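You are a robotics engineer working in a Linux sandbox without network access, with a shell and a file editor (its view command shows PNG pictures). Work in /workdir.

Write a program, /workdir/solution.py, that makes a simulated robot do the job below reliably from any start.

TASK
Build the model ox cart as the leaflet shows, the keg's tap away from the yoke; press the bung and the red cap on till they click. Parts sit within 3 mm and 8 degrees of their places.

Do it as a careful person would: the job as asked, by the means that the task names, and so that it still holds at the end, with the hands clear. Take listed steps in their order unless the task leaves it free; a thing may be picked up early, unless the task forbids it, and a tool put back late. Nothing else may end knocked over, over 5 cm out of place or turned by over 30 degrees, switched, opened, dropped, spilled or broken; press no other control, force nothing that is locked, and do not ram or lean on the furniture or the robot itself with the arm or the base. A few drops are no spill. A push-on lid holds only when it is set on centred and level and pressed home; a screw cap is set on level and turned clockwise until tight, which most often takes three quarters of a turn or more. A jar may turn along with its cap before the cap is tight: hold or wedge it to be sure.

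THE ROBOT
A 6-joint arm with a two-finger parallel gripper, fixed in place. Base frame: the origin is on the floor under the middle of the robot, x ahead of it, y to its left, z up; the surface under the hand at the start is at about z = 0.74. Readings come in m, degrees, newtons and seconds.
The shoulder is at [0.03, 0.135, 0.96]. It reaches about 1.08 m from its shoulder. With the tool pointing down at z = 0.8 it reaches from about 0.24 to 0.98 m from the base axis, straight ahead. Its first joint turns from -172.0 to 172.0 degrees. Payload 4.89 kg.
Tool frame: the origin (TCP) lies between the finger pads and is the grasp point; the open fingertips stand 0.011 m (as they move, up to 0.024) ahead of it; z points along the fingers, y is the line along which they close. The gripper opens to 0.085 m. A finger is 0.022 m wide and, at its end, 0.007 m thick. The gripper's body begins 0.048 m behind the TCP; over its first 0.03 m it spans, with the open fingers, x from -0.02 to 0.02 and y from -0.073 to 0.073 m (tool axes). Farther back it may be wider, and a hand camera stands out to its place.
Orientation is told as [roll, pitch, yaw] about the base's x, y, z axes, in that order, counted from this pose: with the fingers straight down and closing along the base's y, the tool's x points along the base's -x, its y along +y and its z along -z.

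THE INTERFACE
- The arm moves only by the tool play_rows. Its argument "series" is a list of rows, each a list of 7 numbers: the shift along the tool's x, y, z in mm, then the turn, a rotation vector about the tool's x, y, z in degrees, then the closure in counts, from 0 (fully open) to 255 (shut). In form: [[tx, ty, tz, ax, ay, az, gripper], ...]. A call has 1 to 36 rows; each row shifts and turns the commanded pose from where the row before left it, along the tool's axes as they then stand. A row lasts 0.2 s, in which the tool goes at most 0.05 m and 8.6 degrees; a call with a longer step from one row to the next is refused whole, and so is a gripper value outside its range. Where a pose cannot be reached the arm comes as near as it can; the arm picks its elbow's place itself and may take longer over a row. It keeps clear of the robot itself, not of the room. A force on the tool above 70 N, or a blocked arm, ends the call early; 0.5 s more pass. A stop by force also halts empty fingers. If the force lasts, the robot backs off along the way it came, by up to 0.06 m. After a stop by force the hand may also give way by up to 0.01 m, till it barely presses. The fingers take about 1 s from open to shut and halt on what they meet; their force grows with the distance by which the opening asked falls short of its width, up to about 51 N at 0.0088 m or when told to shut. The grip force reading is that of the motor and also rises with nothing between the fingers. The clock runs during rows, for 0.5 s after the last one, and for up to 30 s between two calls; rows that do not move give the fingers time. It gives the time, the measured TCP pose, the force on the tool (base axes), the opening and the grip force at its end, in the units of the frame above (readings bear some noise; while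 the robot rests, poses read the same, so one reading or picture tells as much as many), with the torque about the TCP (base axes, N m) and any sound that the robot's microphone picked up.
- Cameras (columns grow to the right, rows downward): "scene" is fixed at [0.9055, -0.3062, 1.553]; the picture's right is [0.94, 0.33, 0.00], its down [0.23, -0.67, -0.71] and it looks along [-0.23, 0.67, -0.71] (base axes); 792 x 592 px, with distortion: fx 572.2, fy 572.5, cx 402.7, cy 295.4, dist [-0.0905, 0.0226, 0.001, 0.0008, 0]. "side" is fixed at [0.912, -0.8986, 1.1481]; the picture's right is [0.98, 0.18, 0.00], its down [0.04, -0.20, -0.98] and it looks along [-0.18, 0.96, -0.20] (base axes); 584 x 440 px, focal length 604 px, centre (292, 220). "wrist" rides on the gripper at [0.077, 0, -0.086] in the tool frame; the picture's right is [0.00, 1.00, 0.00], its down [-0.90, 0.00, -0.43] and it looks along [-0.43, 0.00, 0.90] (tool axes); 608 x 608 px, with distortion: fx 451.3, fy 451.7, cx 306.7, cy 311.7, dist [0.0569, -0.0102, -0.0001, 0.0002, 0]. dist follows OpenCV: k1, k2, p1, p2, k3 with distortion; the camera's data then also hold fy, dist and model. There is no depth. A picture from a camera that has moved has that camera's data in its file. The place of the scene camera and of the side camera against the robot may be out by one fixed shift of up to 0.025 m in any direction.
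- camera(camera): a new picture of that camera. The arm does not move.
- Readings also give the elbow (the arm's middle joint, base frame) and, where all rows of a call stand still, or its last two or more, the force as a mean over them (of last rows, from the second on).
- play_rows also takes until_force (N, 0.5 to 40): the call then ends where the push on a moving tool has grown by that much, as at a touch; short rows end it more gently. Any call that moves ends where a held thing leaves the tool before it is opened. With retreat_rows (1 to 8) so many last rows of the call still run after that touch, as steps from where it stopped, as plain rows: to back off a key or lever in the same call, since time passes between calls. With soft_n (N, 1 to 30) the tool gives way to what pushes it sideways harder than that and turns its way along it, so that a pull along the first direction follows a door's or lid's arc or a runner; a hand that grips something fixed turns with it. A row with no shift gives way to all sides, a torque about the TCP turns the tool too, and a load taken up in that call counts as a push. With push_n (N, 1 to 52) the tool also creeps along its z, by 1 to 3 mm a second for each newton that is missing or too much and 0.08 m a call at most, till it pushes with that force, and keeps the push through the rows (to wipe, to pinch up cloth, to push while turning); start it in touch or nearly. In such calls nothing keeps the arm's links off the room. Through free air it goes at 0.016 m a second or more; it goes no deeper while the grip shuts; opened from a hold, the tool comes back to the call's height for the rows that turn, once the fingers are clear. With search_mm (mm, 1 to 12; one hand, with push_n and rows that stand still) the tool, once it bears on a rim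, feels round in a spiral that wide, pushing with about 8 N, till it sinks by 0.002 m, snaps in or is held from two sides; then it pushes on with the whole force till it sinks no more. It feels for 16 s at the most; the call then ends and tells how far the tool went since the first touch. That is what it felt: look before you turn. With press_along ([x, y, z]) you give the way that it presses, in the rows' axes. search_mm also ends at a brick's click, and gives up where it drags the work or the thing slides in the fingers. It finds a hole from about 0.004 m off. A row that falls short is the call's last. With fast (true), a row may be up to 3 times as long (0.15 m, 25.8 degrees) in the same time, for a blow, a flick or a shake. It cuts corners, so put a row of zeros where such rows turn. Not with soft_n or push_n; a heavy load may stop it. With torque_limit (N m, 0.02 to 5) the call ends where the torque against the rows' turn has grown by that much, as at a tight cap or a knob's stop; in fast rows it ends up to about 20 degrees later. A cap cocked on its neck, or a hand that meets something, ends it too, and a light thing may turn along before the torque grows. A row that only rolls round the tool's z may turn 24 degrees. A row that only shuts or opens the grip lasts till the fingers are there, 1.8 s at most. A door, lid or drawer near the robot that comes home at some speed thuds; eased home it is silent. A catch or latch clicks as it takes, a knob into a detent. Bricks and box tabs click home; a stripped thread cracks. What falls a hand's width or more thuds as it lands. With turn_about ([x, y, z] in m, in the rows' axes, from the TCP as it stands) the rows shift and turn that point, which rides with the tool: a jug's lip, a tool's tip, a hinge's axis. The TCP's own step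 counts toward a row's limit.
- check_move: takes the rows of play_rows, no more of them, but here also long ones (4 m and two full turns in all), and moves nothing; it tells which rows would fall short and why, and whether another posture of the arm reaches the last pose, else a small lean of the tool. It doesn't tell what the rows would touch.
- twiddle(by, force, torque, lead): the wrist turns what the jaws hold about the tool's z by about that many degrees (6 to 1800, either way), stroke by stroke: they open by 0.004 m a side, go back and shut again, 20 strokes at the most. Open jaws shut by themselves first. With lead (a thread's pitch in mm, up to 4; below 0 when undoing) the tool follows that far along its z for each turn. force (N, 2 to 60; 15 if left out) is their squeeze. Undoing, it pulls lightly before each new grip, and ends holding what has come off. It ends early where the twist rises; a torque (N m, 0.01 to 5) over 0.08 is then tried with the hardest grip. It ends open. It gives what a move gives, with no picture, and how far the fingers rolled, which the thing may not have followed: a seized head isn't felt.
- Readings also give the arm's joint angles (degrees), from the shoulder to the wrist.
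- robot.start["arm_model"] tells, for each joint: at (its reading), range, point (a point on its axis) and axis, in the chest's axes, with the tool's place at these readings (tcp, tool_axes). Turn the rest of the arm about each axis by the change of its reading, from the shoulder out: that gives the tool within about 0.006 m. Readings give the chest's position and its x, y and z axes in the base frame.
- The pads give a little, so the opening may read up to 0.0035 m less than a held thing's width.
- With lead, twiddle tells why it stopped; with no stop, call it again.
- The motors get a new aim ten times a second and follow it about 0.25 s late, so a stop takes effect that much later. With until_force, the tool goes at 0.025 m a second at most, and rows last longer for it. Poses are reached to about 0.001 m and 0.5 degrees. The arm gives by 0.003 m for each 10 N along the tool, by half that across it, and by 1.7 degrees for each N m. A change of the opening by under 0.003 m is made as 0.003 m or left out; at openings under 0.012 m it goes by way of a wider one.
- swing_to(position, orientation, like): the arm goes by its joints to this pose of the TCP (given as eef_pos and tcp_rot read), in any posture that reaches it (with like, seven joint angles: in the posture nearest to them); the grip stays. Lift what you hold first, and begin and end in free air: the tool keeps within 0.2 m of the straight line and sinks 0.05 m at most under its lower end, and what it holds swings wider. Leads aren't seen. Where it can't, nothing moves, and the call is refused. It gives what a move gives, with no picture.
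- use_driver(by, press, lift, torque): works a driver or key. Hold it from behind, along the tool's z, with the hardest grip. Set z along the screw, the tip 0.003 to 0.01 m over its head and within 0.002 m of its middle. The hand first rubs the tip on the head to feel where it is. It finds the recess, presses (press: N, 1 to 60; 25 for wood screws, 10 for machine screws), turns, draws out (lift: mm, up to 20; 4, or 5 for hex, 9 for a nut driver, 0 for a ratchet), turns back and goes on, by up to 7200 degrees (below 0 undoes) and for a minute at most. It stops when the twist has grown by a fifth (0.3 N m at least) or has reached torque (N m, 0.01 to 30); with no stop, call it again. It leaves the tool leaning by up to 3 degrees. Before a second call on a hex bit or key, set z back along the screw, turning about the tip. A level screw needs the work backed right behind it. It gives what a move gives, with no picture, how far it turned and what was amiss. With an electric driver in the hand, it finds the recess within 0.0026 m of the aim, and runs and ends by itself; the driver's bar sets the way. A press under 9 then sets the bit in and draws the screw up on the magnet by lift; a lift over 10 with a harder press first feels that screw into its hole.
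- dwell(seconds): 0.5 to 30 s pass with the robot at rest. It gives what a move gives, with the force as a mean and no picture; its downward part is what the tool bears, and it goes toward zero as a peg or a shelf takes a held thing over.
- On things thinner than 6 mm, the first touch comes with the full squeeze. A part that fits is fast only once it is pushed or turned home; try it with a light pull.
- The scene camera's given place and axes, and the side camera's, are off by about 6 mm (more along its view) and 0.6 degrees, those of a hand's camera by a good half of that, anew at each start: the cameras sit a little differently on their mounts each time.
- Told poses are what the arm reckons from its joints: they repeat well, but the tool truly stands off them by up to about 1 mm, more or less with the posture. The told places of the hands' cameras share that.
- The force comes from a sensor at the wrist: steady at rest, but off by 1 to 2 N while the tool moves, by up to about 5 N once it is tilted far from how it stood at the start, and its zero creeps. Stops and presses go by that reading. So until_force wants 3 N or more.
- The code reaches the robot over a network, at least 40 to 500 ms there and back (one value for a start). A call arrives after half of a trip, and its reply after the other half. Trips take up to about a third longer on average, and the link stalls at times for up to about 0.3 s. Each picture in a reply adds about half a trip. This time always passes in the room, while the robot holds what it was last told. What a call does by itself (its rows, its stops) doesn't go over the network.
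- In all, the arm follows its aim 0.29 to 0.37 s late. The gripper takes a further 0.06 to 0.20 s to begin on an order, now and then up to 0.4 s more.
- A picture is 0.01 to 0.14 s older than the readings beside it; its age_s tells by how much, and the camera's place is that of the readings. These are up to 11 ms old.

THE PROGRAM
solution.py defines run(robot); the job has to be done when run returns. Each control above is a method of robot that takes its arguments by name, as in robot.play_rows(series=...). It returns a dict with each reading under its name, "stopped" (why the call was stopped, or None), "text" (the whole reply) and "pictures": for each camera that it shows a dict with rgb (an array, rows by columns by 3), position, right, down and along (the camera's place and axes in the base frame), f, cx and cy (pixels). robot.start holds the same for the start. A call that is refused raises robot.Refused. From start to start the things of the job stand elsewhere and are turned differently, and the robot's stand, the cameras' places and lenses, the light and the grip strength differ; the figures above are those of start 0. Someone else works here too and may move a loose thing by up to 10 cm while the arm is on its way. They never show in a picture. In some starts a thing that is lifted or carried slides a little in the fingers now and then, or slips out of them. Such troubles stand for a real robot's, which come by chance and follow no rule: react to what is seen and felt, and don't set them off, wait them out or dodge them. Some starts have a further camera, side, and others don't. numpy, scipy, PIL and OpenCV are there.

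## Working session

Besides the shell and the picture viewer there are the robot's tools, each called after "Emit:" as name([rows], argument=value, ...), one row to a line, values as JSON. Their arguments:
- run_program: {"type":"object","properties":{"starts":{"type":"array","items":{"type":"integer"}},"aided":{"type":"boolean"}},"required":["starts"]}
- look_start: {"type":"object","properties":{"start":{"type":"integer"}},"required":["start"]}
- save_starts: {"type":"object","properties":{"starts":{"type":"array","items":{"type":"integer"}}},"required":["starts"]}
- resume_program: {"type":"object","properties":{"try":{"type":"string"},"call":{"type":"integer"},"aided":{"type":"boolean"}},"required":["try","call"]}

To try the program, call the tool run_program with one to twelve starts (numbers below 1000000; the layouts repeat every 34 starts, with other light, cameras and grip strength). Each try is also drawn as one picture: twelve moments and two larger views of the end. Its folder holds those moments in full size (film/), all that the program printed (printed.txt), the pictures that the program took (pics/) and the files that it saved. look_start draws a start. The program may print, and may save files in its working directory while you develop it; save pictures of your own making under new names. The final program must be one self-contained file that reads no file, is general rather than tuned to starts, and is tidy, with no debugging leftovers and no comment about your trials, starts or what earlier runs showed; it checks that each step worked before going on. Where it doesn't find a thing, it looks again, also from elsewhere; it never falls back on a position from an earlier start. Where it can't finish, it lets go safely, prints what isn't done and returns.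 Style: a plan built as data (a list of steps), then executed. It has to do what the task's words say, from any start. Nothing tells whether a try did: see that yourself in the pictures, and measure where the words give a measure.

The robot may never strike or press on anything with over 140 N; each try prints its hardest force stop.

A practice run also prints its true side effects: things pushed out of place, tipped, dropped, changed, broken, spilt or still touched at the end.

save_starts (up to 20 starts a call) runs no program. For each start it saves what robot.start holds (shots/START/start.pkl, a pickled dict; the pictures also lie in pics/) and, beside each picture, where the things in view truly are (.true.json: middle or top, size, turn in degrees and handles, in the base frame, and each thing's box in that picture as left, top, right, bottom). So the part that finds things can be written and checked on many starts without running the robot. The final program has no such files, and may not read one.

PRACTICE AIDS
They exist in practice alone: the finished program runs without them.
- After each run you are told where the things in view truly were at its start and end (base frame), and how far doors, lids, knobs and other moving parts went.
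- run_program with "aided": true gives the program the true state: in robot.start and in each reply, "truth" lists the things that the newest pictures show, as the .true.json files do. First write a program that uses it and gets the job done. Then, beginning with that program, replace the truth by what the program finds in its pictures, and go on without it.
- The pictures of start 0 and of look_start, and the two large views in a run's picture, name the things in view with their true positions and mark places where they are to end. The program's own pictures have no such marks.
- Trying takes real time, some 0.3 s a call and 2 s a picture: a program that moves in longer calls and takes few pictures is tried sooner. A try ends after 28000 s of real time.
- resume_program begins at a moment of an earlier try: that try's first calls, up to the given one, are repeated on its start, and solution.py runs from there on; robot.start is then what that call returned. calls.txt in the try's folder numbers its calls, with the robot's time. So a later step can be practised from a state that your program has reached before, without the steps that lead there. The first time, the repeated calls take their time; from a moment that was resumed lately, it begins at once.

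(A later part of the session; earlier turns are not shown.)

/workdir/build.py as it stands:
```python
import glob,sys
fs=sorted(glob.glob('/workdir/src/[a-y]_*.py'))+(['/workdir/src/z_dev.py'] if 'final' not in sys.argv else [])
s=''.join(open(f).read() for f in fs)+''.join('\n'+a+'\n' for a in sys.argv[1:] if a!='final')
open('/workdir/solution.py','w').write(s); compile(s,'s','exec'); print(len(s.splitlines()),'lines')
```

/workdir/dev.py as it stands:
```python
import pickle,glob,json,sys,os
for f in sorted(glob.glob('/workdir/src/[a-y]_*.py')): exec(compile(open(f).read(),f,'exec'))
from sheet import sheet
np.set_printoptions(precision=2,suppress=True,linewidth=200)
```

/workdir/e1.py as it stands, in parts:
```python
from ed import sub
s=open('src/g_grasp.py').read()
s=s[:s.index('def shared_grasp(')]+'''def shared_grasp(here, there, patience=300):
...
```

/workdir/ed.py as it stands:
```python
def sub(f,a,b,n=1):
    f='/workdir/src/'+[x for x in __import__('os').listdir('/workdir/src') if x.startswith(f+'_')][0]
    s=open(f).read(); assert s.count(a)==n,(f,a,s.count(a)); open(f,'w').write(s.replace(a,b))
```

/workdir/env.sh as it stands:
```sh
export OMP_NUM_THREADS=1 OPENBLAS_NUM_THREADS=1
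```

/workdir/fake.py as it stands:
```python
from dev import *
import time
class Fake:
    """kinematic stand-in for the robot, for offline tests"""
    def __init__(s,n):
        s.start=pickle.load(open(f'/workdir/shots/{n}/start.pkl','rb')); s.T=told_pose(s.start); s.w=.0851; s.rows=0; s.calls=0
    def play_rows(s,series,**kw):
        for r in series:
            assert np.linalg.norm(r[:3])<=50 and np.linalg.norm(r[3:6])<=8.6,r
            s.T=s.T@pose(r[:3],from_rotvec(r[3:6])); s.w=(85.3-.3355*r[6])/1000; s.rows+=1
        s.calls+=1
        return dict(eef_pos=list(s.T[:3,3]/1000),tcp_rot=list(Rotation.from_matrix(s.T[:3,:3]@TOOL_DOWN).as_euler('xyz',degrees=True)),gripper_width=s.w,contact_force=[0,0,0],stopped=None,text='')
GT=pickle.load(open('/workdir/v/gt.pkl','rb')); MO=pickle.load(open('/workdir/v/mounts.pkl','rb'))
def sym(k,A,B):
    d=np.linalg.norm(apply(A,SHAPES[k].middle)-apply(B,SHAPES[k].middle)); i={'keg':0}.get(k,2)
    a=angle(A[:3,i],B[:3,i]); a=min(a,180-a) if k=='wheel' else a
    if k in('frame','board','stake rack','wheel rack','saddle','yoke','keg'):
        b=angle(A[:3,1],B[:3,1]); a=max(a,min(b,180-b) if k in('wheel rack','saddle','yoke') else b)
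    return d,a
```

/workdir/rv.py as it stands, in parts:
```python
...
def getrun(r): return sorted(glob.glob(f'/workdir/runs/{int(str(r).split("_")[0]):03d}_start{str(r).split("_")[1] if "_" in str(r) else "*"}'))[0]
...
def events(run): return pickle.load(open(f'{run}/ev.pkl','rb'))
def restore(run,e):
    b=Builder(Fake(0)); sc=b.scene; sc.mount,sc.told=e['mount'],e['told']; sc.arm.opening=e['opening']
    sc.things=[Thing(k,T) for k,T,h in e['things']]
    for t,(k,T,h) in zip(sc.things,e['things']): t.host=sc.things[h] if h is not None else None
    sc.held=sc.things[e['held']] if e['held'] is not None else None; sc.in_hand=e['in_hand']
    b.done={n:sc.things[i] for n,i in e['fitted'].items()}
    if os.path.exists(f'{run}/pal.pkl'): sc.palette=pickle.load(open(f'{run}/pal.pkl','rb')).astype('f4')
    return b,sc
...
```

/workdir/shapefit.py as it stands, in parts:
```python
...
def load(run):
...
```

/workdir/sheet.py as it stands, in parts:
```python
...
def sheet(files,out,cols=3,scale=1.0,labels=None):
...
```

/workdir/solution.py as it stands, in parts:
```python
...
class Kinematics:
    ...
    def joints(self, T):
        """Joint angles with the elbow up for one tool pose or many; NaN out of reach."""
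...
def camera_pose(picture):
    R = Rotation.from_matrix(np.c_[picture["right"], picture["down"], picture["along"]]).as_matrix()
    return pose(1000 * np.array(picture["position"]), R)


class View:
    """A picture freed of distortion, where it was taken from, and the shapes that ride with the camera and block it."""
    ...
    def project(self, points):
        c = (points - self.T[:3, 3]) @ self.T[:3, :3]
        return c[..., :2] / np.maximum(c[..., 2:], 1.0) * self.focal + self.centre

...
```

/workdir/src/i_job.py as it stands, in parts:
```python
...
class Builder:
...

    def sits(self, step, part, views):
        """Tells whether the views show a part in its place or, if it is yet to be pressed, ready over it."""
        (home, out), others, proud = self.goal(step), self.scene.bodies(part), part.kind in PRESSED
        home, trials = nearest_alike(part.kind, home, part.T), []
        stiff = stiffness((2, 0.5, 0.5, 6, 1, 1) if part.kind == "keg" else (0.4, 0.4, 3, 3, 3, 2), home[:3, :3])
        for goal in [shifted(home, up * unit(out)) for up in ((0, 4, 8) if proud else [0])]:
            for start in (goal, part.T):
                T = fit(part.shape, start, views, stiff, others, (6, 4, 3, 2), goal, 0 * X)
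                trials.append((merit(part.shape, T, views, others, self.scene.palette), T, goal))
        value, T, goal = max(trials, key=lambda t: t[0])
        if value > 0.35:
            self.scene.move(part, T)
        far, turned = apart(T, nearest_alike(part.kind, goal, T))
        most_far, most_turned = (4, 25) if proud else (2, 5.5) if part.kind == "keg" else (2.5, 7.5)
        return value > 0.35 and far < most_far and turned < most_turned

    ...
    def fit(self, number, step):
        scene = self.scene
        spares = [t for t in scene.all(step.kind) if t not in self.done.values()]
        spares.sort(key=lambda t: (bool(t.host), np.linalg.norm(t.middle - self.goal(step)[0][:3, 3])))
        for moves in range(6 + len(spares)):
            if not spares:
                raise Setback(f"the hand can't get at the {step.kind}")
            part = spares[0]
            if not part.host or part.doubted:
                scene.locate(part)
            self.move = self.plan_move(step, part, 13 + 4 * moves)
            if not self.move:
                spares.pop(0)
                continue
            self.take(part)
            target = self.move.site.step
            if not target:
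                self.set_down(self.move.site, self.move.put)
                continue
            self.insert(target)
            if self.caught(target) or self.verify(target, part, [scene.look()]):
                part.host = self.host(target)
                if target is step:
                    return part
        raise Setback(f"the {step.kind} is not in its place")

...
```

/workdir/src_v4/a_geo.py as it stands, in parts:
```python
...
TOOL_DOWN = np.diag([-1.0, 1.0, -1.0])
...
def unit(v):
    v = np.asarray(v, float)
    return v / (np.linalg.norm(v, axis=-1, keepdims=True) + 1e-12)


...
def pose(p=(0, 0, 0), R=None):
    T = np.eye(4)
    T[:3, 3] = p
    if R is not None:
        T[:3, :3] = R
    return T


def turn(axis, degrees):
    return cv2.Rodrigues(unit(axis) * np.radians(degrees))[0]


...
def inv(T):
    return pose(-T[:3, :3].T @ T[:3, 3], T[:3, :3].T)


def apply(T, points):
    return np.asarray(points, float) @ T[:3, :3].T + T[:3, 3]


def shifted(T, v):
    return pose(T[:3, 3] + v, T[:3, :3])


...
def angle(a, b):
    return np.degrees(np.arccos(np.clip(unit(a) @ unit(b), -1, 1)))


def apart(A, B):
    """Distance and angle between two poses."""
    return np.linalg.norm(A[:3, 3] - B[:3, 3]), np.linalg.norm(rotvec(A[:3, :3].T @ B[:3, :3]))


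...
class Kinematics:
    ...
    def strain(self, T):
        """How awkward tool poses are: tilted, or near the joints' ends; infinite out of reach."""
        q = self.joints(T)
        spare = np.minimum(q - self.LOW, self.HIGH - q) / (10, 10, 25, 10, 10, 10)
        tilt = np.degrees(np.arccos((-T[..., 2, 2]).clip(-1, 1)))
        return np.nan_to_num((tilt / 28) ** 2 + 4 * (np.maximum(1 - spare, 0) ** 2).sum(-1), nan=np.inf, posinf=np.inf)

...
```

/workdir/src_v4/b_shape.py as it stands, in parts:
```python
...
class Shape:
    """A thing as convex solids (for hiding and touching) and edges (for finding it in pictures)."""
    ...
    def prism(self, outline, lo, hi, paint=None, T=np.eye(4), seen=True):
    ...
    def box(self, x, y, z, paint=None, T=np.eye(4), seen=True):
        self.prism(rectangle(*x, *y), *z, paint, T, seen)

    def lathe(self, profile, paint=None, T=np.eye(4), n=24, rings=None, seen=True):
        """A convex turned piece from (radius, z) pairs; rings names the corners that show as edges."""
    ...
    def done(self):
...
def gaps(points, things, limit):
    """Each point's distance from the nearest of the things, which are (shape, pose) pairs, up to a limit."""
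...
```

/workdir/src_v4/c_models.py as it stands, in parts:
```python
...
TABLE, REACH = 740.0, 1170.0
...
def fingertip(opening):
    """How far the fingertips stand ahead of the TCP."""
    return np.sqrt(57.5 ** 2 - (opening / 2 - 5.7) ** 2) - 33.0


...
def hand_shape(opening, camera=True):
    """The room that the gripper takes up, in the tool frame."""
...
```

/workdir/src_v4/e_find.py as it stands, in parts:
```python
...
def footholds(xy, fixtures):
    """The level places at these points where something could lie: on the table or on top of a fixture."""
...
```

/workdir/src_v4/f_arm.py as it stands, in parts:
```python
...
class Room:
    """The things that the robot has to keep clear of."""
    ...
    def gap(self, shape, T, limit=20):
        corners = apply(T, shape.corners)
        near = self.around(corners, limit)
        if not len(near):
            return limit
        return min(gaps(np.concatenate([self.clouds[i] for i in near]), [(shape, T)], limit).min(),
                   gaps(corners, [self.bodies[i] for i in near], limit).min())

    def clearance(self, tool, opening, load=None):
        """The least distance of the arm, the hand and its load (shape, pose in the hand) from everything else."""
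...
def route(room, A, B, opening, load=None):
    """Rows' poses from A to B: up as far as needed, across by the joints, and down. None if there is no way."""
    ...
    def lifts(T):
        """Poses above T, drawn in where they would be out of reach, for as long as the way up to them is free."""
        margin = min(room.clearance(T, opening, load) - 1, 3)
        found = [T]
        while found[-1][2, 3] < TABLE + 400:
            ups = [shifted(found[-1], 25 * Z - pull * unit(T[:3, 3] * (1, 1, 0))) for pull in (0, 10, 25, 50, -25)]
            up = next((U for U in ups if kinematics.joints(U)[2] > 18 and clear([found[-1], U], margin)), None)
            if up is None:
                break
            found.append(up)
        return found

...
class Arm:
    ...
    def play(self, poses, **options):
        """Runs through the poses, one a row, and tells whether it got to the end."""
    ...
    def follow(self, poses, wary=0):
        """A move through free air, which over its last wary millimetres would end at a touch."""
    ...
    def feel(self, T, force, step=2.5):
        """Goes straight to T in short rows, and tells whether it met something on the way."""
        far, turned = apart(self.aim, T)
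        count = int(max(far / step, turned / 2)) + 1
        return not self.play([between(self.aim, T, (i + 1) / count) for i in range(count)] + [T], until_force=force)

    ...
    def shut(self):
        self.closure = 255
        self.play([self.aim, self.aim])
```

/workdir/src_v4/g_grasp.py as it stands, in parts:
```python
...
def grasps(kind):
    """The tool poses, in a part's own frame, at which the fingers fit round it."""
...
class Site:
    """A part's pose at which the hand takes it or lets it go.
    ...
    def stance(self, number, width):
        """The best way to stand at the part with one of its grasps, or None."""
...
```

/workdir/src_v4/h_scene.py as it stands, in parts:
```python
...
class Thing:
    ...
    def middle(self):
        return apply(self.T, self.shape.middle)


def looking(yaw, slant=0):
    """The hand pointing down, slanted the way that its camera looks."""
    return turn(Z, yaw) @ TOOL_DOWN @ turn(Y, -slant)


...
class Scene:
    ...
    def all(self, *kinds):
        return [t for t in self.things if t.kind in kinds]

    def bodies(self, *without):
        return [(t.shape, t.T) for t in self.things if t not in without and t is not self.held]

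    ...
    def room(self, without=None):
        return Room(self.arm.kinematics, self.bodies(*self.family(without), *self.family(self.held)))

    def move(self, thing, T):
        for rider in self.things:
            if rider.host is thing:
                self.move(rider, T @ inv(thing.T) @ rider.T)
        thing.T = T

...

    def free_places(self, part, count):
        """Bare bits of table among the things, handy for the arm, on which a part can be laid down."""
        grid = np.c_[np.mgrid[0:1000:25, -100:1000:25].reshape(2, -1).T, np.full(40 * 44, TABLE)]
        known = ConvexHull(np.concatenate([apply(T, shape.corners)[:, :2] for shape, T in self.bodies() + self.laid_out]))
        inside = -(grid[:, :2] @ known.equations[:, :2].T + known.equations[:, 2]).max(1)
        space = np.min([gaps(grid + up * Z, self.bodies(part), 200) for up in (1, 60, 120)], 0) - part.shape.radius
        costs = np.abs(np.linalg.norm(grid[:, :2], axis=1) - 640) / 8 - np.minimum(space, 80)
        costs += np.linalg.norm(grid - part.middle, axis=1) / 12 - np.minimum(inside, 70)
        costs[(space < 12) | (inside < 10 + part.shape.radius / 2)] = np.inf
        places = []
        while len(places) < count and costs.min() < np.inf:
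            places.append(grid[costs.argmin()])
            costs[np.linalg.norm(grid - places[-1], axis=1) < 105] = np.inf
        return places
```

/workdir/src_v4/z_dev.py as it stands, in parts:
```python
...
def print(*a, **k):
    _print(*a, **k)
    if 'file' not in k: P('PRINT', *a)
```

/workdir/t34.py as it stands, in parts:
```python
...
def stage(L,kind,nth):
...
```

View /workdir/v/a.png

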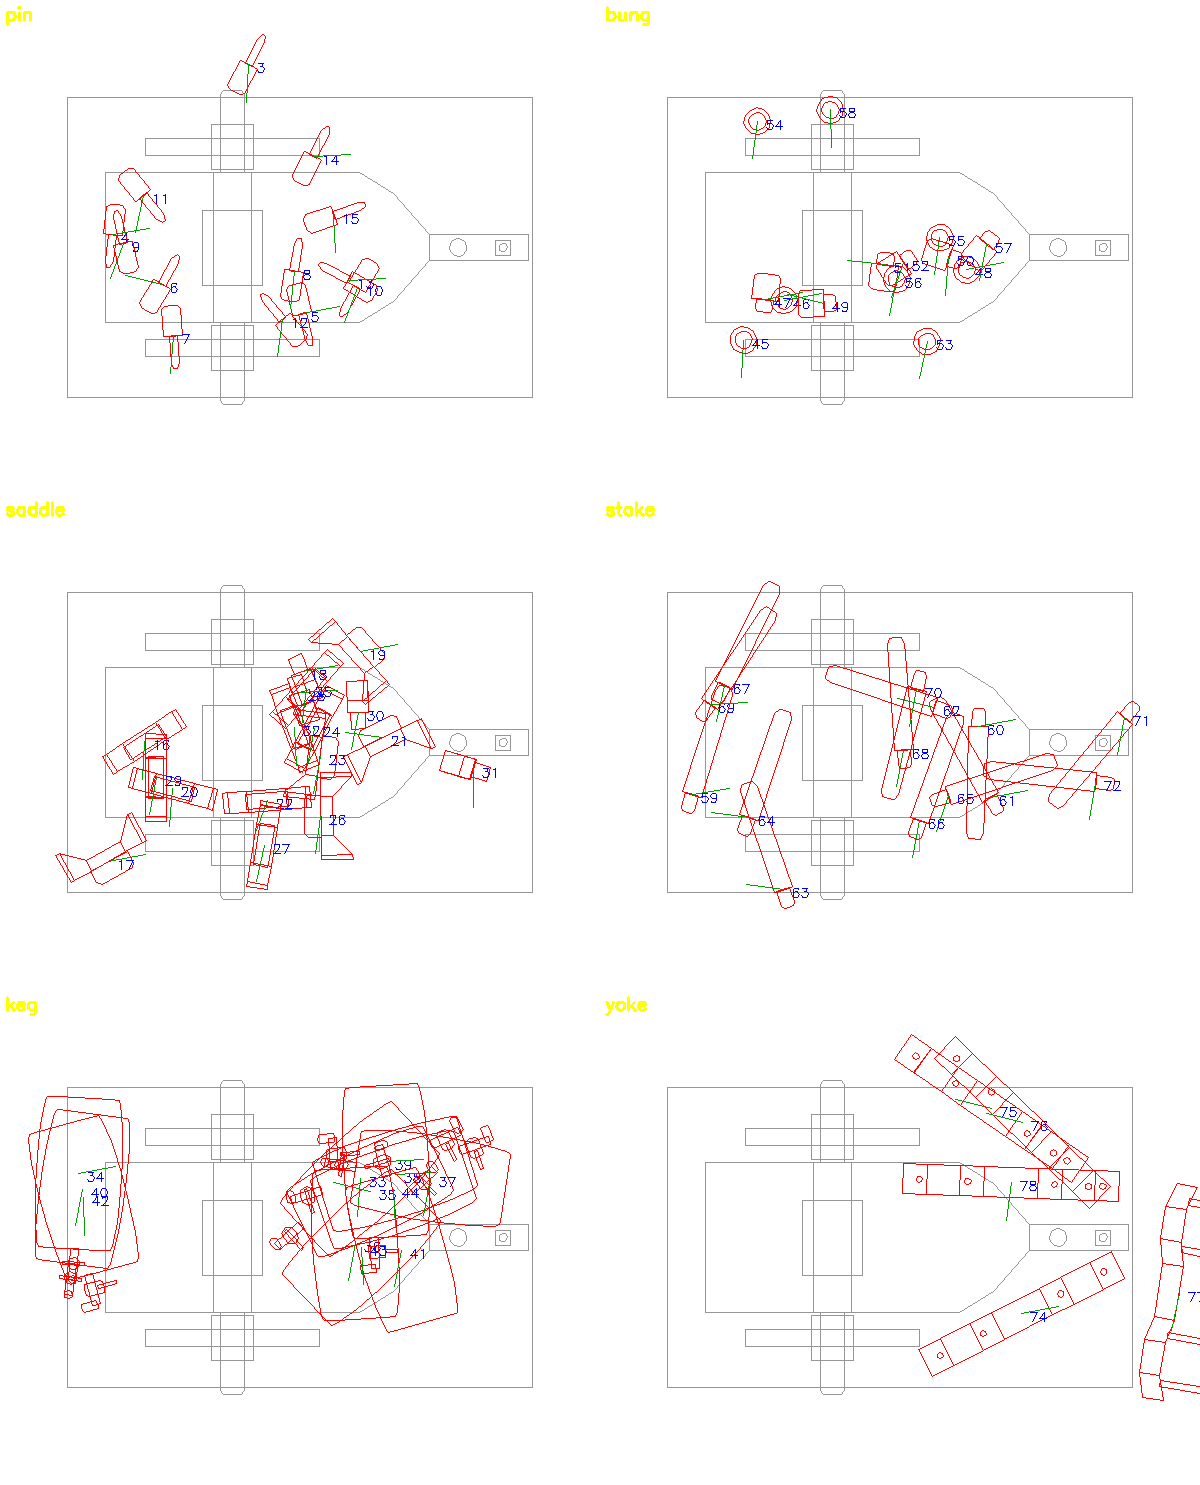

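```bash
cd /workdir && . ./env.sh && python - <<'E'
from ed import sub
sub('f','''        """Poses above T, drawn in where they would be out of reach, for as long as the way up to them is free."""''',
'''        """Poses above T for as long as the way up is free, drawn in to stay in reach, or back from under something."""''')
sub('f','''            up = next((U for U in ups if''','''            ups.append(shifted(found[-1], -25 * T[:3, 2]))
            up = next((U for U in ups if''')
open('src/g_grasp.py','a').write('''

# ---------------------------------------------------------------- pushing a part to where it can be grasped

Push = namedtuple("Push", "cost start shift")

PUSHING = [turn(Z, yaw) @ turn(Y, tilt) @ TOOL_DOWN @ turn(Z, roll) for yaw in range(0, 360, 15)
           for tilt in (0, 20, 35, 48, 58, 65, 71) for roll in (0, 90, 180, 270) if not roll or 0 < tilt < 50]


def openness(places, bodies):
    """Up to 1: how much room there is for the hand above some places, and how well it reaches them."""
    cone = np.mean([gaps(places + up * Z, bodies, 0.75 * up) / (0.75 * up) for up in (12, 28, 55, 80, 110)], 0)
    return cone - np.maximum(np.linalg.norm(places[:, :2], axis=1) - 920, 0) / 400


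def pushes(room, shape, T, inside, enough=40):
    """Ways for the shut fingers to push a part further into the open, the best first.

    inside tells for places how far they lie within the part of the table that is known.
    """
    def ground(point, top):
        return max((p for p in footholds(point[None, :2], room.bodies) if p[2] < top), key=lambda p: p[2], default=None)

    hand, part, lowest = hand_shape(0), Room(None, [(shape, T)]), apply(T, shape.corners)[:, 2].min()
    foot = ground(apply(T, shape.dots.mean(0)), max(lowest, TABLE) + 6)
    if foot is None:
        return []
    tools = np.array([pose(foot + (3 + np.abs(R[2]) @ (11, 7.5, 0)) * Z - fingertip(0) * R[:, 2], R) for R in PUSHING])
    strains, options, snug = room.kinematics.strain(tools), [], min(room.gap(shape, shifted(T, 3 * Z)), 0.5) - 1
    for way in map(heading, range(0, 360, 15)):
        places = [foot]
        while len(places) < 13 and places[-1][2] == foot[2]:
            shift = 10 * len(places) * way
            place = ground(foot + shift, foot[2] + 1)
            if place is None or inside(place) < min(inside(foot), 20) or room.gap(shape, shifted(T, shift + 3 * Z)) < snug:
                break
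            places.append(place)
        gains = 40 * openness(np.array(places), room.bodies) - np.arange(len(places)) / 10
        gains -= gains[0]
        options += [(strain - gains.max(), tool, way, gains) for tool, strain in zip(tools, strains) if gains.max() > 0.5]
    found = []
    for bound, tool, way, gains in sorted(options, key=lambda o: o[0]):
        if bound == np.inf or sum(push.cost < bound + 1 for push in found) >= 5 or len(found) >= enough:
            break
        for aside in (0, 6, -6):
            start = shifted(tool, aside * np.cross(Z, way))
            while (gap := part.gap(hand, start, 4)) < 3:
                start = shifted(start, (gap - 5) * way)
            free = list(itertools.takewhile(lambda room_left: room_left > 1.5, (
                room.clearance(shifted(start, (10 * n + 4 * (n > 0)) * way), 0) for n in range(gains.argmax() + 1))))
            if free and gains[:len(free)].max() > 0.5:
                n = gains[:len(free)].argmax()
                found.append(Push(bound + gains.max() - gains[n] + abs(aside) / 4 + 4 / min(free[:n + 1]), start, (10 * n + 4) * way))
                break
    return sorted(found, key=lambda push: push.cost)
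''')
sub('h','''    def free_places(self, part, count):
        """Bare bits of table among the things, handy for the arm, on which a part can be laid down."""
        grid = np.c_[np.mgrid[0:1000:25, -100:1000:25].reshape(2, -1).T, np.full(40 * 44, TABLE)]
        known = ConvexHull(np.concatenate([apply(T, shape.corners)[:, :2] for shape, T in self.bodies() + self.laid_out]))
        inside = -(grid[:, :2] @ known.equations[:, :2].T + known.equations[:, 2]).max(1)
''','''    def known_table(self):
        """A function that tells how far places lie within the outline round all the things, where there is table for sure."""
        sides = ConvexHull(np.concatenate([apply(T, shape.corners)[:, :2] for shape, T in self.bodies() + self.laid_out])).equations
        return lambda places: -(places[..., :2] @ sides[:, :2].T + sides[:, 2]).max(-1)

    def free_places(self, part, count):
        """Bare bits of table among the things, handy for the arm, on which a part can be laid down."""
        grid = np.c_[np.mgrid[0:1000:25, -100:1000:25].reshape(2, -1).T, np.full(40 * 44, TABLE)]
        inside = self.known_table()(grid)
''')
sub('i','''    def sits(self, step, part, views):''','''    def nudge(self, part):
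        """Pushes a part that can't be grasped further into the open, and tells whether there was a way to."""
        scene, arm = self.scene, self.arm
        for push in pushes(scene.room(part), part.shape, part.T, scene.known_table()):
            way_in = route(scene.room(), arm.aim, push.start, 0)
            if way_in:
                arm.shut()
                arm.follow(way_in, 130)
                arm.feel(shifted(push.start, push.shift), 6, 4)
                scene.move(part, shifted(part.T, (arm.at - push.start)[:3, 3] * (1, 1, 0) - 4 * unit(push.shift)))
                arm.feel(push.start, 15, 5)
                arm.play([*itertools.takewhile(lambda T: apart(T, push.start)[0] < 130, way_in[::-1])], until_force=15)
                return True
        return False

    def sits(self, step, part, views):''')
sub('i','''            if not self.move:
                spares.pop(0)
                continue
''','''            if not self.move:
                if part.host or not self.nudge(part):
                    spares.pop(0)
                continue
''')
E
python build.py; cat > t36.py <<'E'
# offline: nudge the unreachable cases until a grasp exists
from t34 import *
C=pickle.load(open('v/cases.pkl','rb')); SD=dict(S); tl=lambda T:angle(T[:3,2],-Z)
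def quick(room,kind,T,n=150):
    s=Site(room,kind,T); G,_,c=grasps(kind); tot=c+s.least
    for i in np.argsort(tot)[:n]:
        if not np.isfinite(tot[i]): break
        if s.stance(i,G[i].pinch.width): return True
def go(label,b,sc,part):
    msg=''; t0=time.time(); F=sc.all('frame')[0].T; p0=apply(inv(F),part.middle).round()
    sc.arm.aim=pose((600,400,1080),looking(35))
    for k in range(4):
        P=pushes(sc.room(part),part.shape,part.T,sc.known_table())
        p=next((p for p in P if route(sc.room(),sc.arm.aim,p.start,0)),None)
        if not p: msg+=f' NONE({len(P)})'; break
        msg+=f' [{p.cost:.0f} t{tl(p.start):.0f} {(p.shift@F[:3,:3])[:2].round()}]'
        part.T=shifted(part.T,p.shift-4*unit(p.shift)); lv=footholds(part.middle[None,:2],sc.room(part).bodies)[:,2]; low=apply(part.T,part.shape.corners)[:,2].min()
        lv=lv[lv<low+4]
        if len(lv): part.T=shifted(part.T,(lv.max()-low)*Z)
        if quick(sc.room(part),part.kind,part.T,600): msg+=' OK'; break
    print(label,part.kind,p0[:2],msg,round(time.time()-t0),flush=True)
for a in sys.argv[1:]:
    if '_' in a:
        r,n=a.split(':'); run=getrun(r); e=[e for e in events(run) if e['pic']==int(n)][-1]; b,sc=restore(run,e)
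        go(a,b,sc,[t for t in sc.all('pin') if t not in b.done.values()][0])
    else:
        for i in eval(a):
            name,kind,nth,mode,T=C[i]; b,sc,step,part=stage(SD[name],kind,nth); part.T,part.host=T,None; go(f'{i} {mode}',b,sc,part)
E
timeout 570 python t36.py 17_4:68 17_11:43 "range(0,16)"
```

```text
2172 lines
17_4:68 pin [ 27. -31.]  NONE(0) 25
17_11:43 pin [  18. -107.]  [-7 t48 [ 83. -14.]] OK 18
0 drop wheel [-28.  86.]  [-5 t35 [34.  3.]] OK 7
1 drop wheel [ 35. -20.]  NONE(0) 12
2 drop wheel [-20.  86.]  [-3 t48 [33.  8.]] OK 5
3 drop pin [-34. 123.]  [-10 t35 [-92.  49.]] OK 17
4 drop pin [-125.    8.]  [5 t65 [-30. -68.]] OK 30
5 drop pin [  2. -45.]  NONE(0) 24
6 drop pin [-92. -24.]  [1 t48 [  6. -74.]] OK 24
7 drop pin [-84. -60.]  NONE(0) 37
8 drop pin [ -4. -15.]  NONE(0) 23
9 drop pin [-118.    4.]  [-7 t48 [-38.  97.]] OK 8
10 drop pin [ 38. -27.]  [7 t58 [-59. -74.]] [-8 t48 [123.  14.]] OK 42
11 drop pin [-104.   34.]  [4 t48 [-12.  53.]] OK 22
12 drop pin [-12. -47.]  NONE(0) 23
13 drop pin [ 31. -21.]  NONE(0) 28
14 drop pin [ 9. 62.]  [-6 t58 [-11.  43.]] NONE(0) 27
15 drop pin [24. 22.]  NONE(0) 25
```

```bash
cd /workdir && . ./env.sh && python build.py '
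def run(robot):
    arm = Arm(robot); out = []
    def go(T):
        qa, qb = arm.kinematics.joints(np.array([arm.aim, T])); arm.follow(paced(lambda s: arm.kinematics.links(qa + s * (qb - qa))[0]))
    for yaw, openings in ((100, (0, 24, 85)), (10, (85, 0))):
        go(pose((790, -440, 1080), looking(yaw)))
        for w in openings:
            arm.open_to(w) if w else arm.shut()
            r = robot.camera(camera="side"); out.append((r["pictures"]["side"], arm.at, arm.opening))
    pickle.dump(out, open("hand.pkl", "wb"))
'
```

```text
2185 lines
```

Emit:
run_program(starts=[0], aided=true)

```text
start 0: the program crashed; ended at 0 s after 0 calls; force stops 0; side effects: none; picture: runs/018_start0/film.png
truly, at the start (base frame, m): cart frame middle [0.685, 0.431, 0.803], turned -47.0 degrees; cart wheel middle [0.401, 0.529, 0.805], turned -50.0 degrees; cart wheel middle [0.46, 0.578, 0.805], turned -50.0 degrees; linchpin middle [0.665, 0.67, 0.746], turned -2.0 degrees; stake middle [0.447, 0.756, 0.799], turned -45.0 degrees; stake middle [0.482, 0.721, 0.799], turned -45.0 degrees; stake middle [0.517, 0.685, 0.799], turned -45.0 degrees; stake middle [0.411, 0.721, 0.799], turned -45.0 degrees; stake middle [0.446, 0.685, 0.799], turned -45.0 degrees; stake middle [0.482, 0.65, 0.799], turned -45.0 degrees; keg saddle middle [0.655, 0.23, 0.756], turned -5.0 degrees; keg saddle middle [0.525, 0.278, 0.756], turned -94.0 degrees; little keg middle [0.888, 0.209, 0.786], turned -90.0 degrees; yoke middle [0.975, 0.157, 0.788], turned -46.0 degrees; bung middle [1.036, 0.118, 0.749], turned -93.0 degrees; yoke cap middle [0.837, 0.069, 0.75], turned 47.0 degrees
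truly, at the end (base frame, m): cart frame middle [0.685, 0.431, 0.803], turned -47.0 degrees; cart wheel middle [0.401, 0.529, 0.805], turned -50.0 degrees; cart wheel middle [0.46, 0.578, 0.805], turned -50.0 degrees; linchpin middle [0.665, 0.67, 0.746], turned -2.0 degrees; stake middle [0.447, 0.756, 0.799], turned -45.0 degrees; stake middle [0.482, 0.721, 0.799], turned -45.0 degrees; stake middle [0.517, 0.685, 0.799], turned -45.0 degrees; stake middle [0.411, 0.721, 0.799], turned -45.0 degrees; stake middle [0.446, 0.685, 0.799], turned -45.0 degrees; stake middle [0.482, 0.65, 0.799], turned -45.0 degrees; keg saddle middle [0.655, 0.23, 0.756], turned -5.0 degrees; keg saddle middle [0.525, 0.278, 0.756], turned -94.0 degrees; little keg middle [0.888, 0.209, 0.786], turned -90.0 degrees; yoke middle [0.975, 0.157, 0.788], turned -46.0 degrees; bung middle [1.036, 0.118, 0.749], turned -93.0 degrees; yoke cap middle [0.837, 0.069, 0.75], turned 47.0 degrees
  r = _umath_linalg.det(a, signature=signature)
Traceback (most recent call last):
  File "solution.py", line 2180, in run
    go(pose((790, -440, 1080), looking(yaw)))
    ~~^^^^^^^^^^^^^^^^^^^^^^^^^^^^^^^^^^^^^^^
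  File "solution.py", line 2178, in go
    qa, qb = arm.kinematics.joints(np.array([arm.aim, T])); arm.follow(paced(lambda s: arm.kinematics.links(qa + s * (qb - qa))[0]))
                                                                       ~~~~~^^^^^^^^^^^^^^^^^^^^^^^^^^^^^^^^^^^^^^^^^^^^^^^^^^^^^^^
  File "solution.py", line 1039, in paced
    worst = max(max(d / longest, a / 7.8) for d, a in map(apart, poses, poses[1:]))
  File "solution.py", line 1039, in <genexpr>
    worst = max(max(d / longest, a / 7.8) for d, a in map(apart, poses, poses[1:]))
                                                      ~~~^^^^^^^^^^^^^^^^^^^^^^^^^
  File "solution.py", line 73, in apart
    return np.linalg.norm(A[:3, 3] - B[:3, 3]), np.linalg.norm(rotvec(A[:3, :3].T @ B[:3, :3]))
                                                               ~~~~~~^^^^^^^^^^^^^^^^^^^^^^^^^
  File "solution.py", line 40, in rotvec
    return Rotation.from_matrix(R).as_rotvec(degrees=True)
           ~~~~~~~~~~~~~~~~~~~~^^^
  File "scipy/spatial/transform/_rotation.pyx", line 1159, in scipy.spatial.transform._rotation.Rotation.from_matrix
numpy.linalg.LinAlgError: SVD did not converge
```

```bash
cd /workdir && . ./env.sh && sed -i 's/((100, (0, 24, 85)), (10, (85, 0)))/((-80, (0, 24, 85)), (10, (85, 0)))/' solution.py && python -c "
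from fake import *
k=Kinematics(Fake(0).start)
for y in (-80,10): print(k.joints(pose((790,-440,1080),looking(y))))"
```

```text
[nan nan nan nan nan nan]
[nan nan nan nan nan nan]
```

Emit:
run_program(starts=[0], aided=true)

```text
start 0: the program crashed; ended at 0 s after 0 calls; force stops 0; side effects: none; picture: runs/019_start0/film.png
truly, at the start (base frame, m): cart frame middle [0.685, 0.431, 0.803], turned -47.0 degrees; cart wheel middle [0.401, 0.529, 0.805], turned -50.0 degrees; cart wheel middle [0.46, 0.578, 0.805], turned -50.0 degrees; linchpin middle [0.665, 0.67, 0.746], turned -2.0 degrees; stake middle [0.447, 0.756, 0.799], turned -45.0 degrees; stake middle [0.482, 0.721, 0.799], turned -45.0 degrees; stake middle [0.517, 0.685, 0.799], turned -45.0 degrees; stake middle [0.411, 0.721, 0.799], turned -45.0 degrees; stake middle [0.446, 0.685, 0.799], turned -45.0 degrees; stake middle [0.482, 0.65, 0.799], turned -45.0 degrees; keg saddle middle [0.655, 0.23, 0.756], turned -5.0 degrees; keg saddle middle [0.525, 0.278, 0.756], turned -94.0 degrees; little keg middle [0.888, 0.209, 0.786], turned -90.0 degrees; yoke middle [0.975, 0.157, 0.788], turned -46.0 degrees; bung middle [1.036, 0.118, 0.749], turned -93.0 degrees; yoke cap middle [0.837, 0.069, 0.75], turned 47.0 degrees
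truly, at the end (base frame, m): cart frame middle [0.685, 0.431, 0.803], turned -47.0 degrees; cart wheel middle [0.401, 0.529, 0.805], turned -50.0 degrees; cart wheel middle [0.46, 0.578, 0.805], turned -50.0 degrees; linchpin middle [0.665, 0.67, 0.746], turned -2.0 degrees; stake middle [0.447, 0.756, 0.799], turned -45.0 degrees; stake middle [0.482, 0.721, 0.799], turned -45.0 degrees; stake middle [0.517, 0.685, 0.799], turned -45.0 degrees; stake middle [0.411, 0.721, 0.799], turned -45.0 degrees; stake middle [0.446, 0.685, 0.799], turned -45.0 degrees; stake middle [0.482, 0.65, 0.799], turned -45.0 degrees; keg saddle middle [0.655, 0.23, 0.756], turned -5.0 degrees; keg saddle middle [0.525, 0.278, 0.756], turned -94.0 degrees; little keg middle [0.888, 0.209, 0.786], turned -90.0 degrees; yoke middle [0.975, 0.157, 0.788], turned -46.0 degrees; bung middle [1.036, 0.118, 0.749], turned -93.0 degrees; yoke cap middle [0.837, 0.069, 0.75], turned 47.0 degrees
  r = _umath_linalg.det(a, signature=signature)
Traceback (most recent call last):
  File "solution.py", line 2180, in run
    go(pose((790, -440, 1080), looking(yaw)))
    ~~^^^^^^^^^^^^^^^^^^^^^^^^^^^^^^^^^^^^^^^
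  File "solution.py", line 2178, in go
    qa, qb = arm.kinematics.joints(np.array([arm.aim, T])); arm.follow(paced(lambda s: arm.kinematics.links(qa + s * (qb - qa))[0]))
                                                                       ~~~~~^^^^^^^^^^^^^^^^^^^^^^^^^^^^^^^^^^^^^^^^^^^^^^^^^^^^^^^
  File "solution.py", line 1039, in paced
    worst = max(max(d / longest, a / 7.8) for d, a in map(apart, poses, poses[1:]))
  File "solution.py", line 1039, in <genexpr>
    worst = max(max(d / longest, a / 7.8) for d, a in map(apart, poses, poses[1:]))
                                                      ~~~^^^^^^^^^^^^^^^^^^^^^^^^^
  File "solution.py", line 73, in apart
    return np.linalg.norm(A[:3, 3] - B[:3, 3]), np.linalg.norm(rotvec(A[:3, :3].T @ B[:3, :3]))
                                                               ~~~~~~^^^^^^^^^^^^^^^^^^^^^^^^^
  File "solution.py", line 40, in rotvec
    return Rotation.from_matrix(R).as_rotvec(degrees=True)
           ~~~~~~~~~~~~~~~~~~~~^^^
  File "scipy/spatial/transform/_rotation.pyx", line 1159, in scipy.spatial.transform._rotation.Rotation.from_matrix
numpy.linalg.LinAlgError: SVD did not converge
```

```bash
cd /workdir && . ./env.sh && sed -i 's/pose((790, -440, 1080)/pose((690, -290, 1030)/' solution.py && python -c "
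from fake import *
k=Kinematics(Fake(0).start); p=Fake(0).start['pictures']['side']; v=View(p,camera_pose(p))
for y in (-80,10): print(k.joints(pose((690,-290,1030),looking(y))), v.project(np.array([[690,-290,1000],[690,-290,1250.]])))"
```

```text
[-35.86  27.18  72.56  99.73  90.    44.14] [[191.98 233.19]
 [183.52 -10.43]]
[-35.86  27.18  72.56  99.73  90.   -45.86] [[191.98 233.19]
 [183.52 -10.43]]
```

Emit:
run_program(starts=[0], aided=true)

```text
start 0: the program ran to its end; ended at 19 s after 11 calls; force stops 0; side effects: none; picture: runs/020_start0/film.png
truly, at the start (base frame, m): cart frame middle [0.685, 0.431, 0.803], turned -47.0 degrees; cart wheel middle [0.401, 0.529, 0.805], turned -50.0 degrees; cart wheel middle [0.46, 0.578, 0.805], turned -50.0 degrees; linchpin middle [0.665, 0.67, 0.746], turned -2.0 degrees; stake middle [0.447, 0.756, 0.799], turned -45.0 degrees; stake middle [0.482, 0.721, 0.799], turned -45.0 degrees; stake middle [0.517, 0.685, 0.799], turned -45.0 degrees; stake middle [0.411, 0.721, 0.799], turned -45.0 degrees; stake middle [0.446, 0.685, 0.799], turned -45.0 degrees; stake middle [0.482, 0.65, 0.799], turned -45.0 degrees; keg saddle middle [0.655, 0.23, 0.756], turned -5.0 degrees; keg saddle middle [0.525, 0.278, 0.756], turned -94.0 degrees; little keg middle [0.888, 0.209, 0.786], turned -90.0 degrees; yoke middle [0.975, 0.157, 0.788], turned -46.0 degrees; bung middle [1.036, 0.118, 0.749], turned -93.0 degrees; yoke cap middle [0.837, 0.069, 0.75], turned 47.0 degrees
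truly, at the end (base frame, m): cart frame middle [0.685, 0.431, 0.803], turned -47.0 degrees; cart wheel middle [0.401, 0.529, 0.805], turned -50.0 degrees; cart wheel middle [0.46, 0.578, 0.805], turned -50.0 degrees; linchpin middle [0.665, 0.67, 0.746], turned -2.0 degrees; stake middle [0.447, 0.756, 0.799], turned -45.0 degrees; stake middle [0.482, 0.721, 0.799], turned -45.0 degrees; stake middle [0.517, 0.685, 0.799], turned -45.0 degrees; stake middle [0.411, 0.721, 0.799], turned -45.0 degrees; stake middle [0.446, 0.685, 0.799], turned -45.0 degrees; stake middle [0.482, 0.65, 0.799], turned -45.0 degrees; keg saddle middle [0.655, 0.23, 0.756], turned -5.0 degrees; keg saddle middle [0.525, 0.278, 0.756], turned -94.0 degrees; little keg middle [0.888, 0.209, 0.786], turned -90.0 degrees; yoke middle [0.975, 0.157, 0.788], turned -46.0 degrees; bung middle [1.036, 0.118, 0.749], turned -93.0 degrees; yoke cap middle [0.837, 0.069, 0.75], turned 47.0 degrees
```

```bash
cd /workdir && . ./env.sh && cat > t37.py <<'E'
from fake import *
H=pickle.load(open('runs/020_start0/hand.pkl','rb')); ims=[]; s=2.6
off=np.array(eval(sys.argv[1]) if len(sys.argv)>1 else (0,0))
for p,T,w in H:
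    v=View(p,camera_pose(p)); im=cv2.resize((v.image[:,:,::-1]//32).astype('u1'),None,fx=s,fy=s,interpolation=cv2.INTER_CUBIC)
    im=(255*(im/255.)**0.6).astype('u1')
    for so in hand_shape(round(max(w,0))).solids: cv2.polylines(im,[cv2.convexHull(((v.project(apply(T,so))+off+.5)*s).astype('i4'))],True,(0,255,0))
    ims.append(im[int(10*s):int(250*s),int(85*s):int(295*s)])
sheet(ims,'v/a.png',3,1,[str(round(h[2])) for h in H])
E
python t37.py
```

```text
(no output)
```

View /workdir/v/a.png

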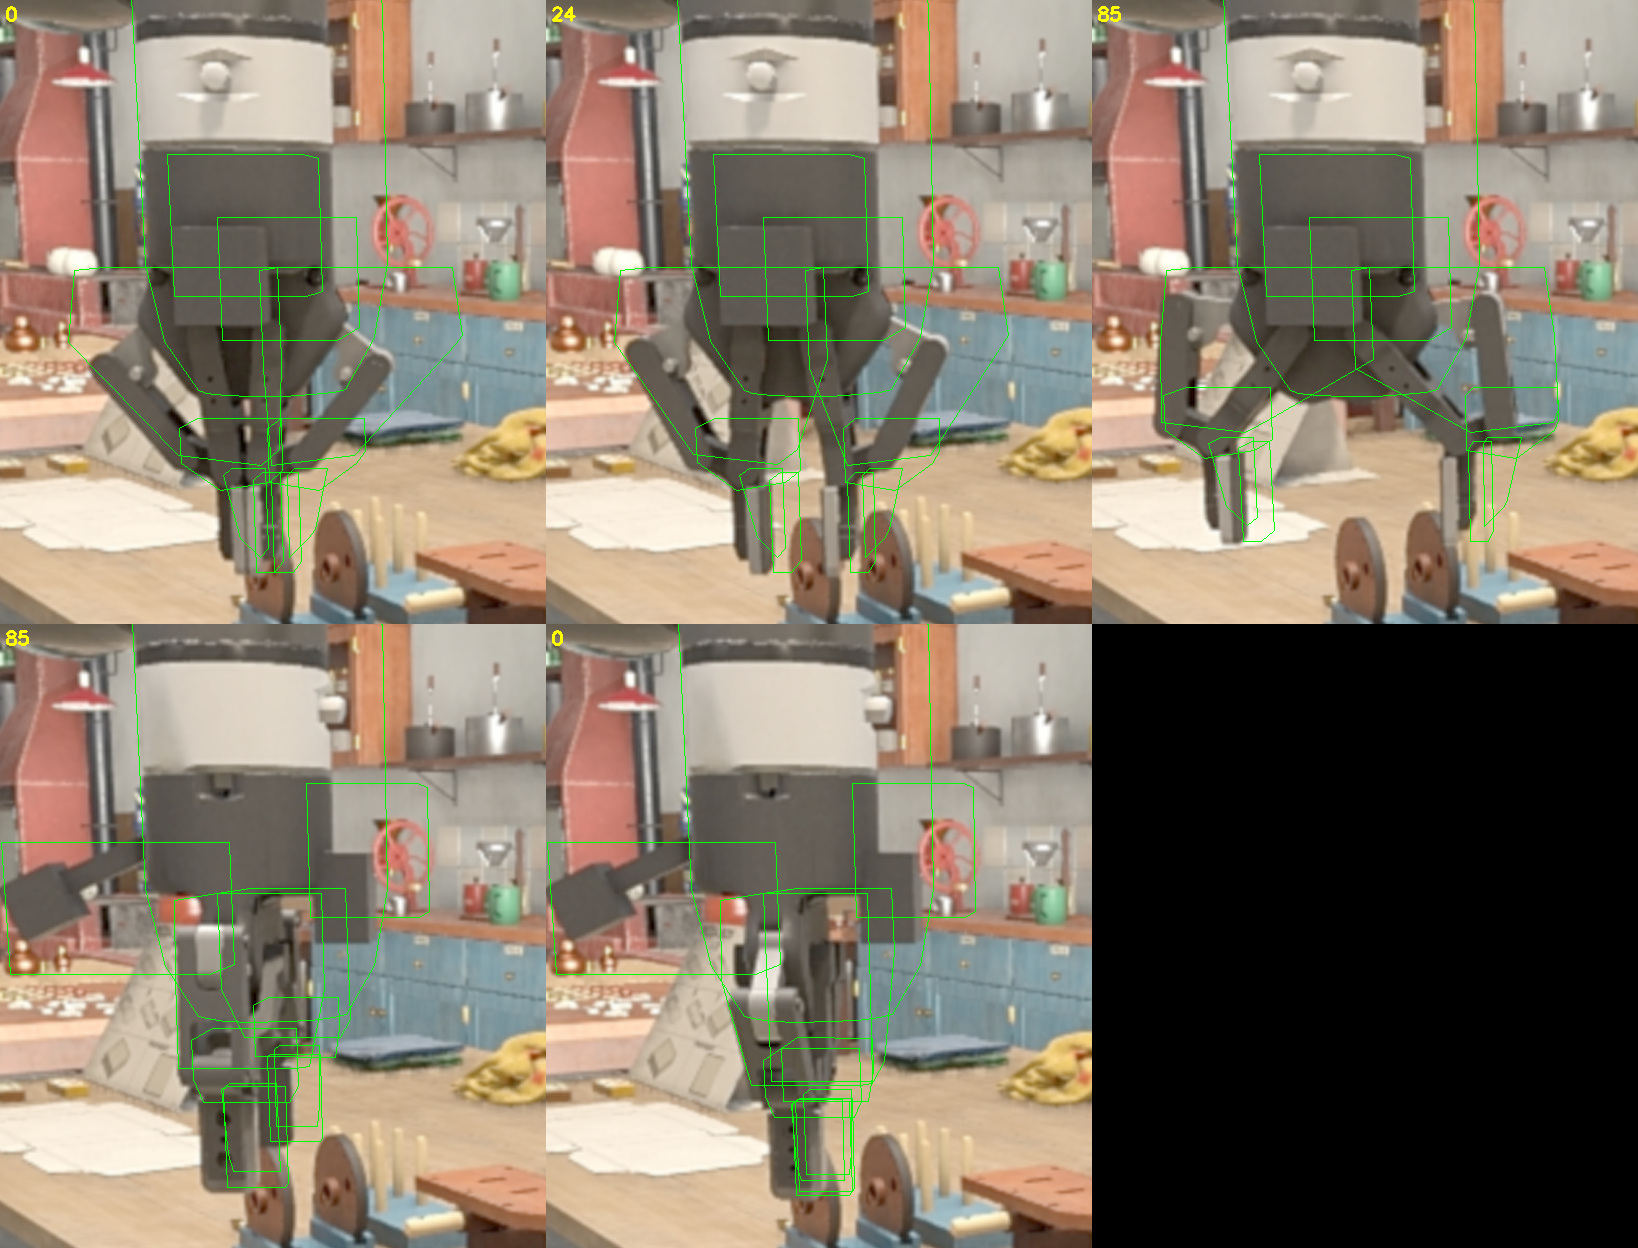

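```bash
cd /workdir && . ./env.sh && python - <<'E'
from ed import sub
sub('c','''    s, w, t = Shape(), opening / 2, fingertip(opening)
''','''    s, w, t = Shape(), opening / 2, fingertip(opening)
    wide, back = 63 + 0.35 * min(w, 20), -63 - 0.55 * w
''')
sub('c','''                 [(0, -98), (72, -98), (76, -70), (w + 35, t - 50), (w + 2, t - 46), (0, -60)]], T=T)''',
'''                 [(0, -98), (42, -98), (wide, back - 9), (wide, back + 4), (w + 33, t - 50), (w + 2, t - 46), (0, -60)]], T=T)''')
sub('c','''        s.lathe([(48, -200), (48, -100), (42, -70), (30, -50)], n=32, seen=False)
        s.box((20, 98), (-24, 24), (-118, -68), seen=False)
        s.box((-62, -20), (-24, 24), (-140, -90), seen=False)
''','''        s.lathe([(43, -200), (43, -96), (26, -66)], n=32, seen=False)
        s.prism([(-124, 30), (-100, 30), (-77, 91), (-108, 104), (-121, 76)][::-1], -18, 18, T=pose(R=np.c_[Z, X, Y]), seen=False)
        s.box((-56, -20), (-21, 21), (-123, -78), seen=False)
''')
E
python t37.py "(-8.7,0)"; timeout 560 python t36.py 17_4:68 17_11:43 "[1,5,7,8,10,12,13,14,15]"
```

```text
17_4:68 pin [ 27. -31.]  NONE(0) 27
17_11:43 pin [  18. -107.]  [-7 t48 [ 83. -14.]] OK 21
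1 drop wheel [ 35. -20.]  NONE(0) 15
5 drop pin [  2. -45.]  NONE(0) 26
7 drop pin [-84. -60.]  NONE(0) 40
8 drop pin [ -4. -15.]  NONE(0) 29
10 drop pin [ 38. -27.]  [7 t58 [-59. -74.]] [-8 t48 [123.  14.]] OK 53
12 drop pin [-12. -47.]  NONE(0) 30
13 drop pin [ 31. -21.]  NONE(0) 31
14 drop pin [ 9. 62.]  [-6 t58 [-11.  43.]] NONE(0) 32
15 drop pin [24. 22.]  NONE(0) 29
```

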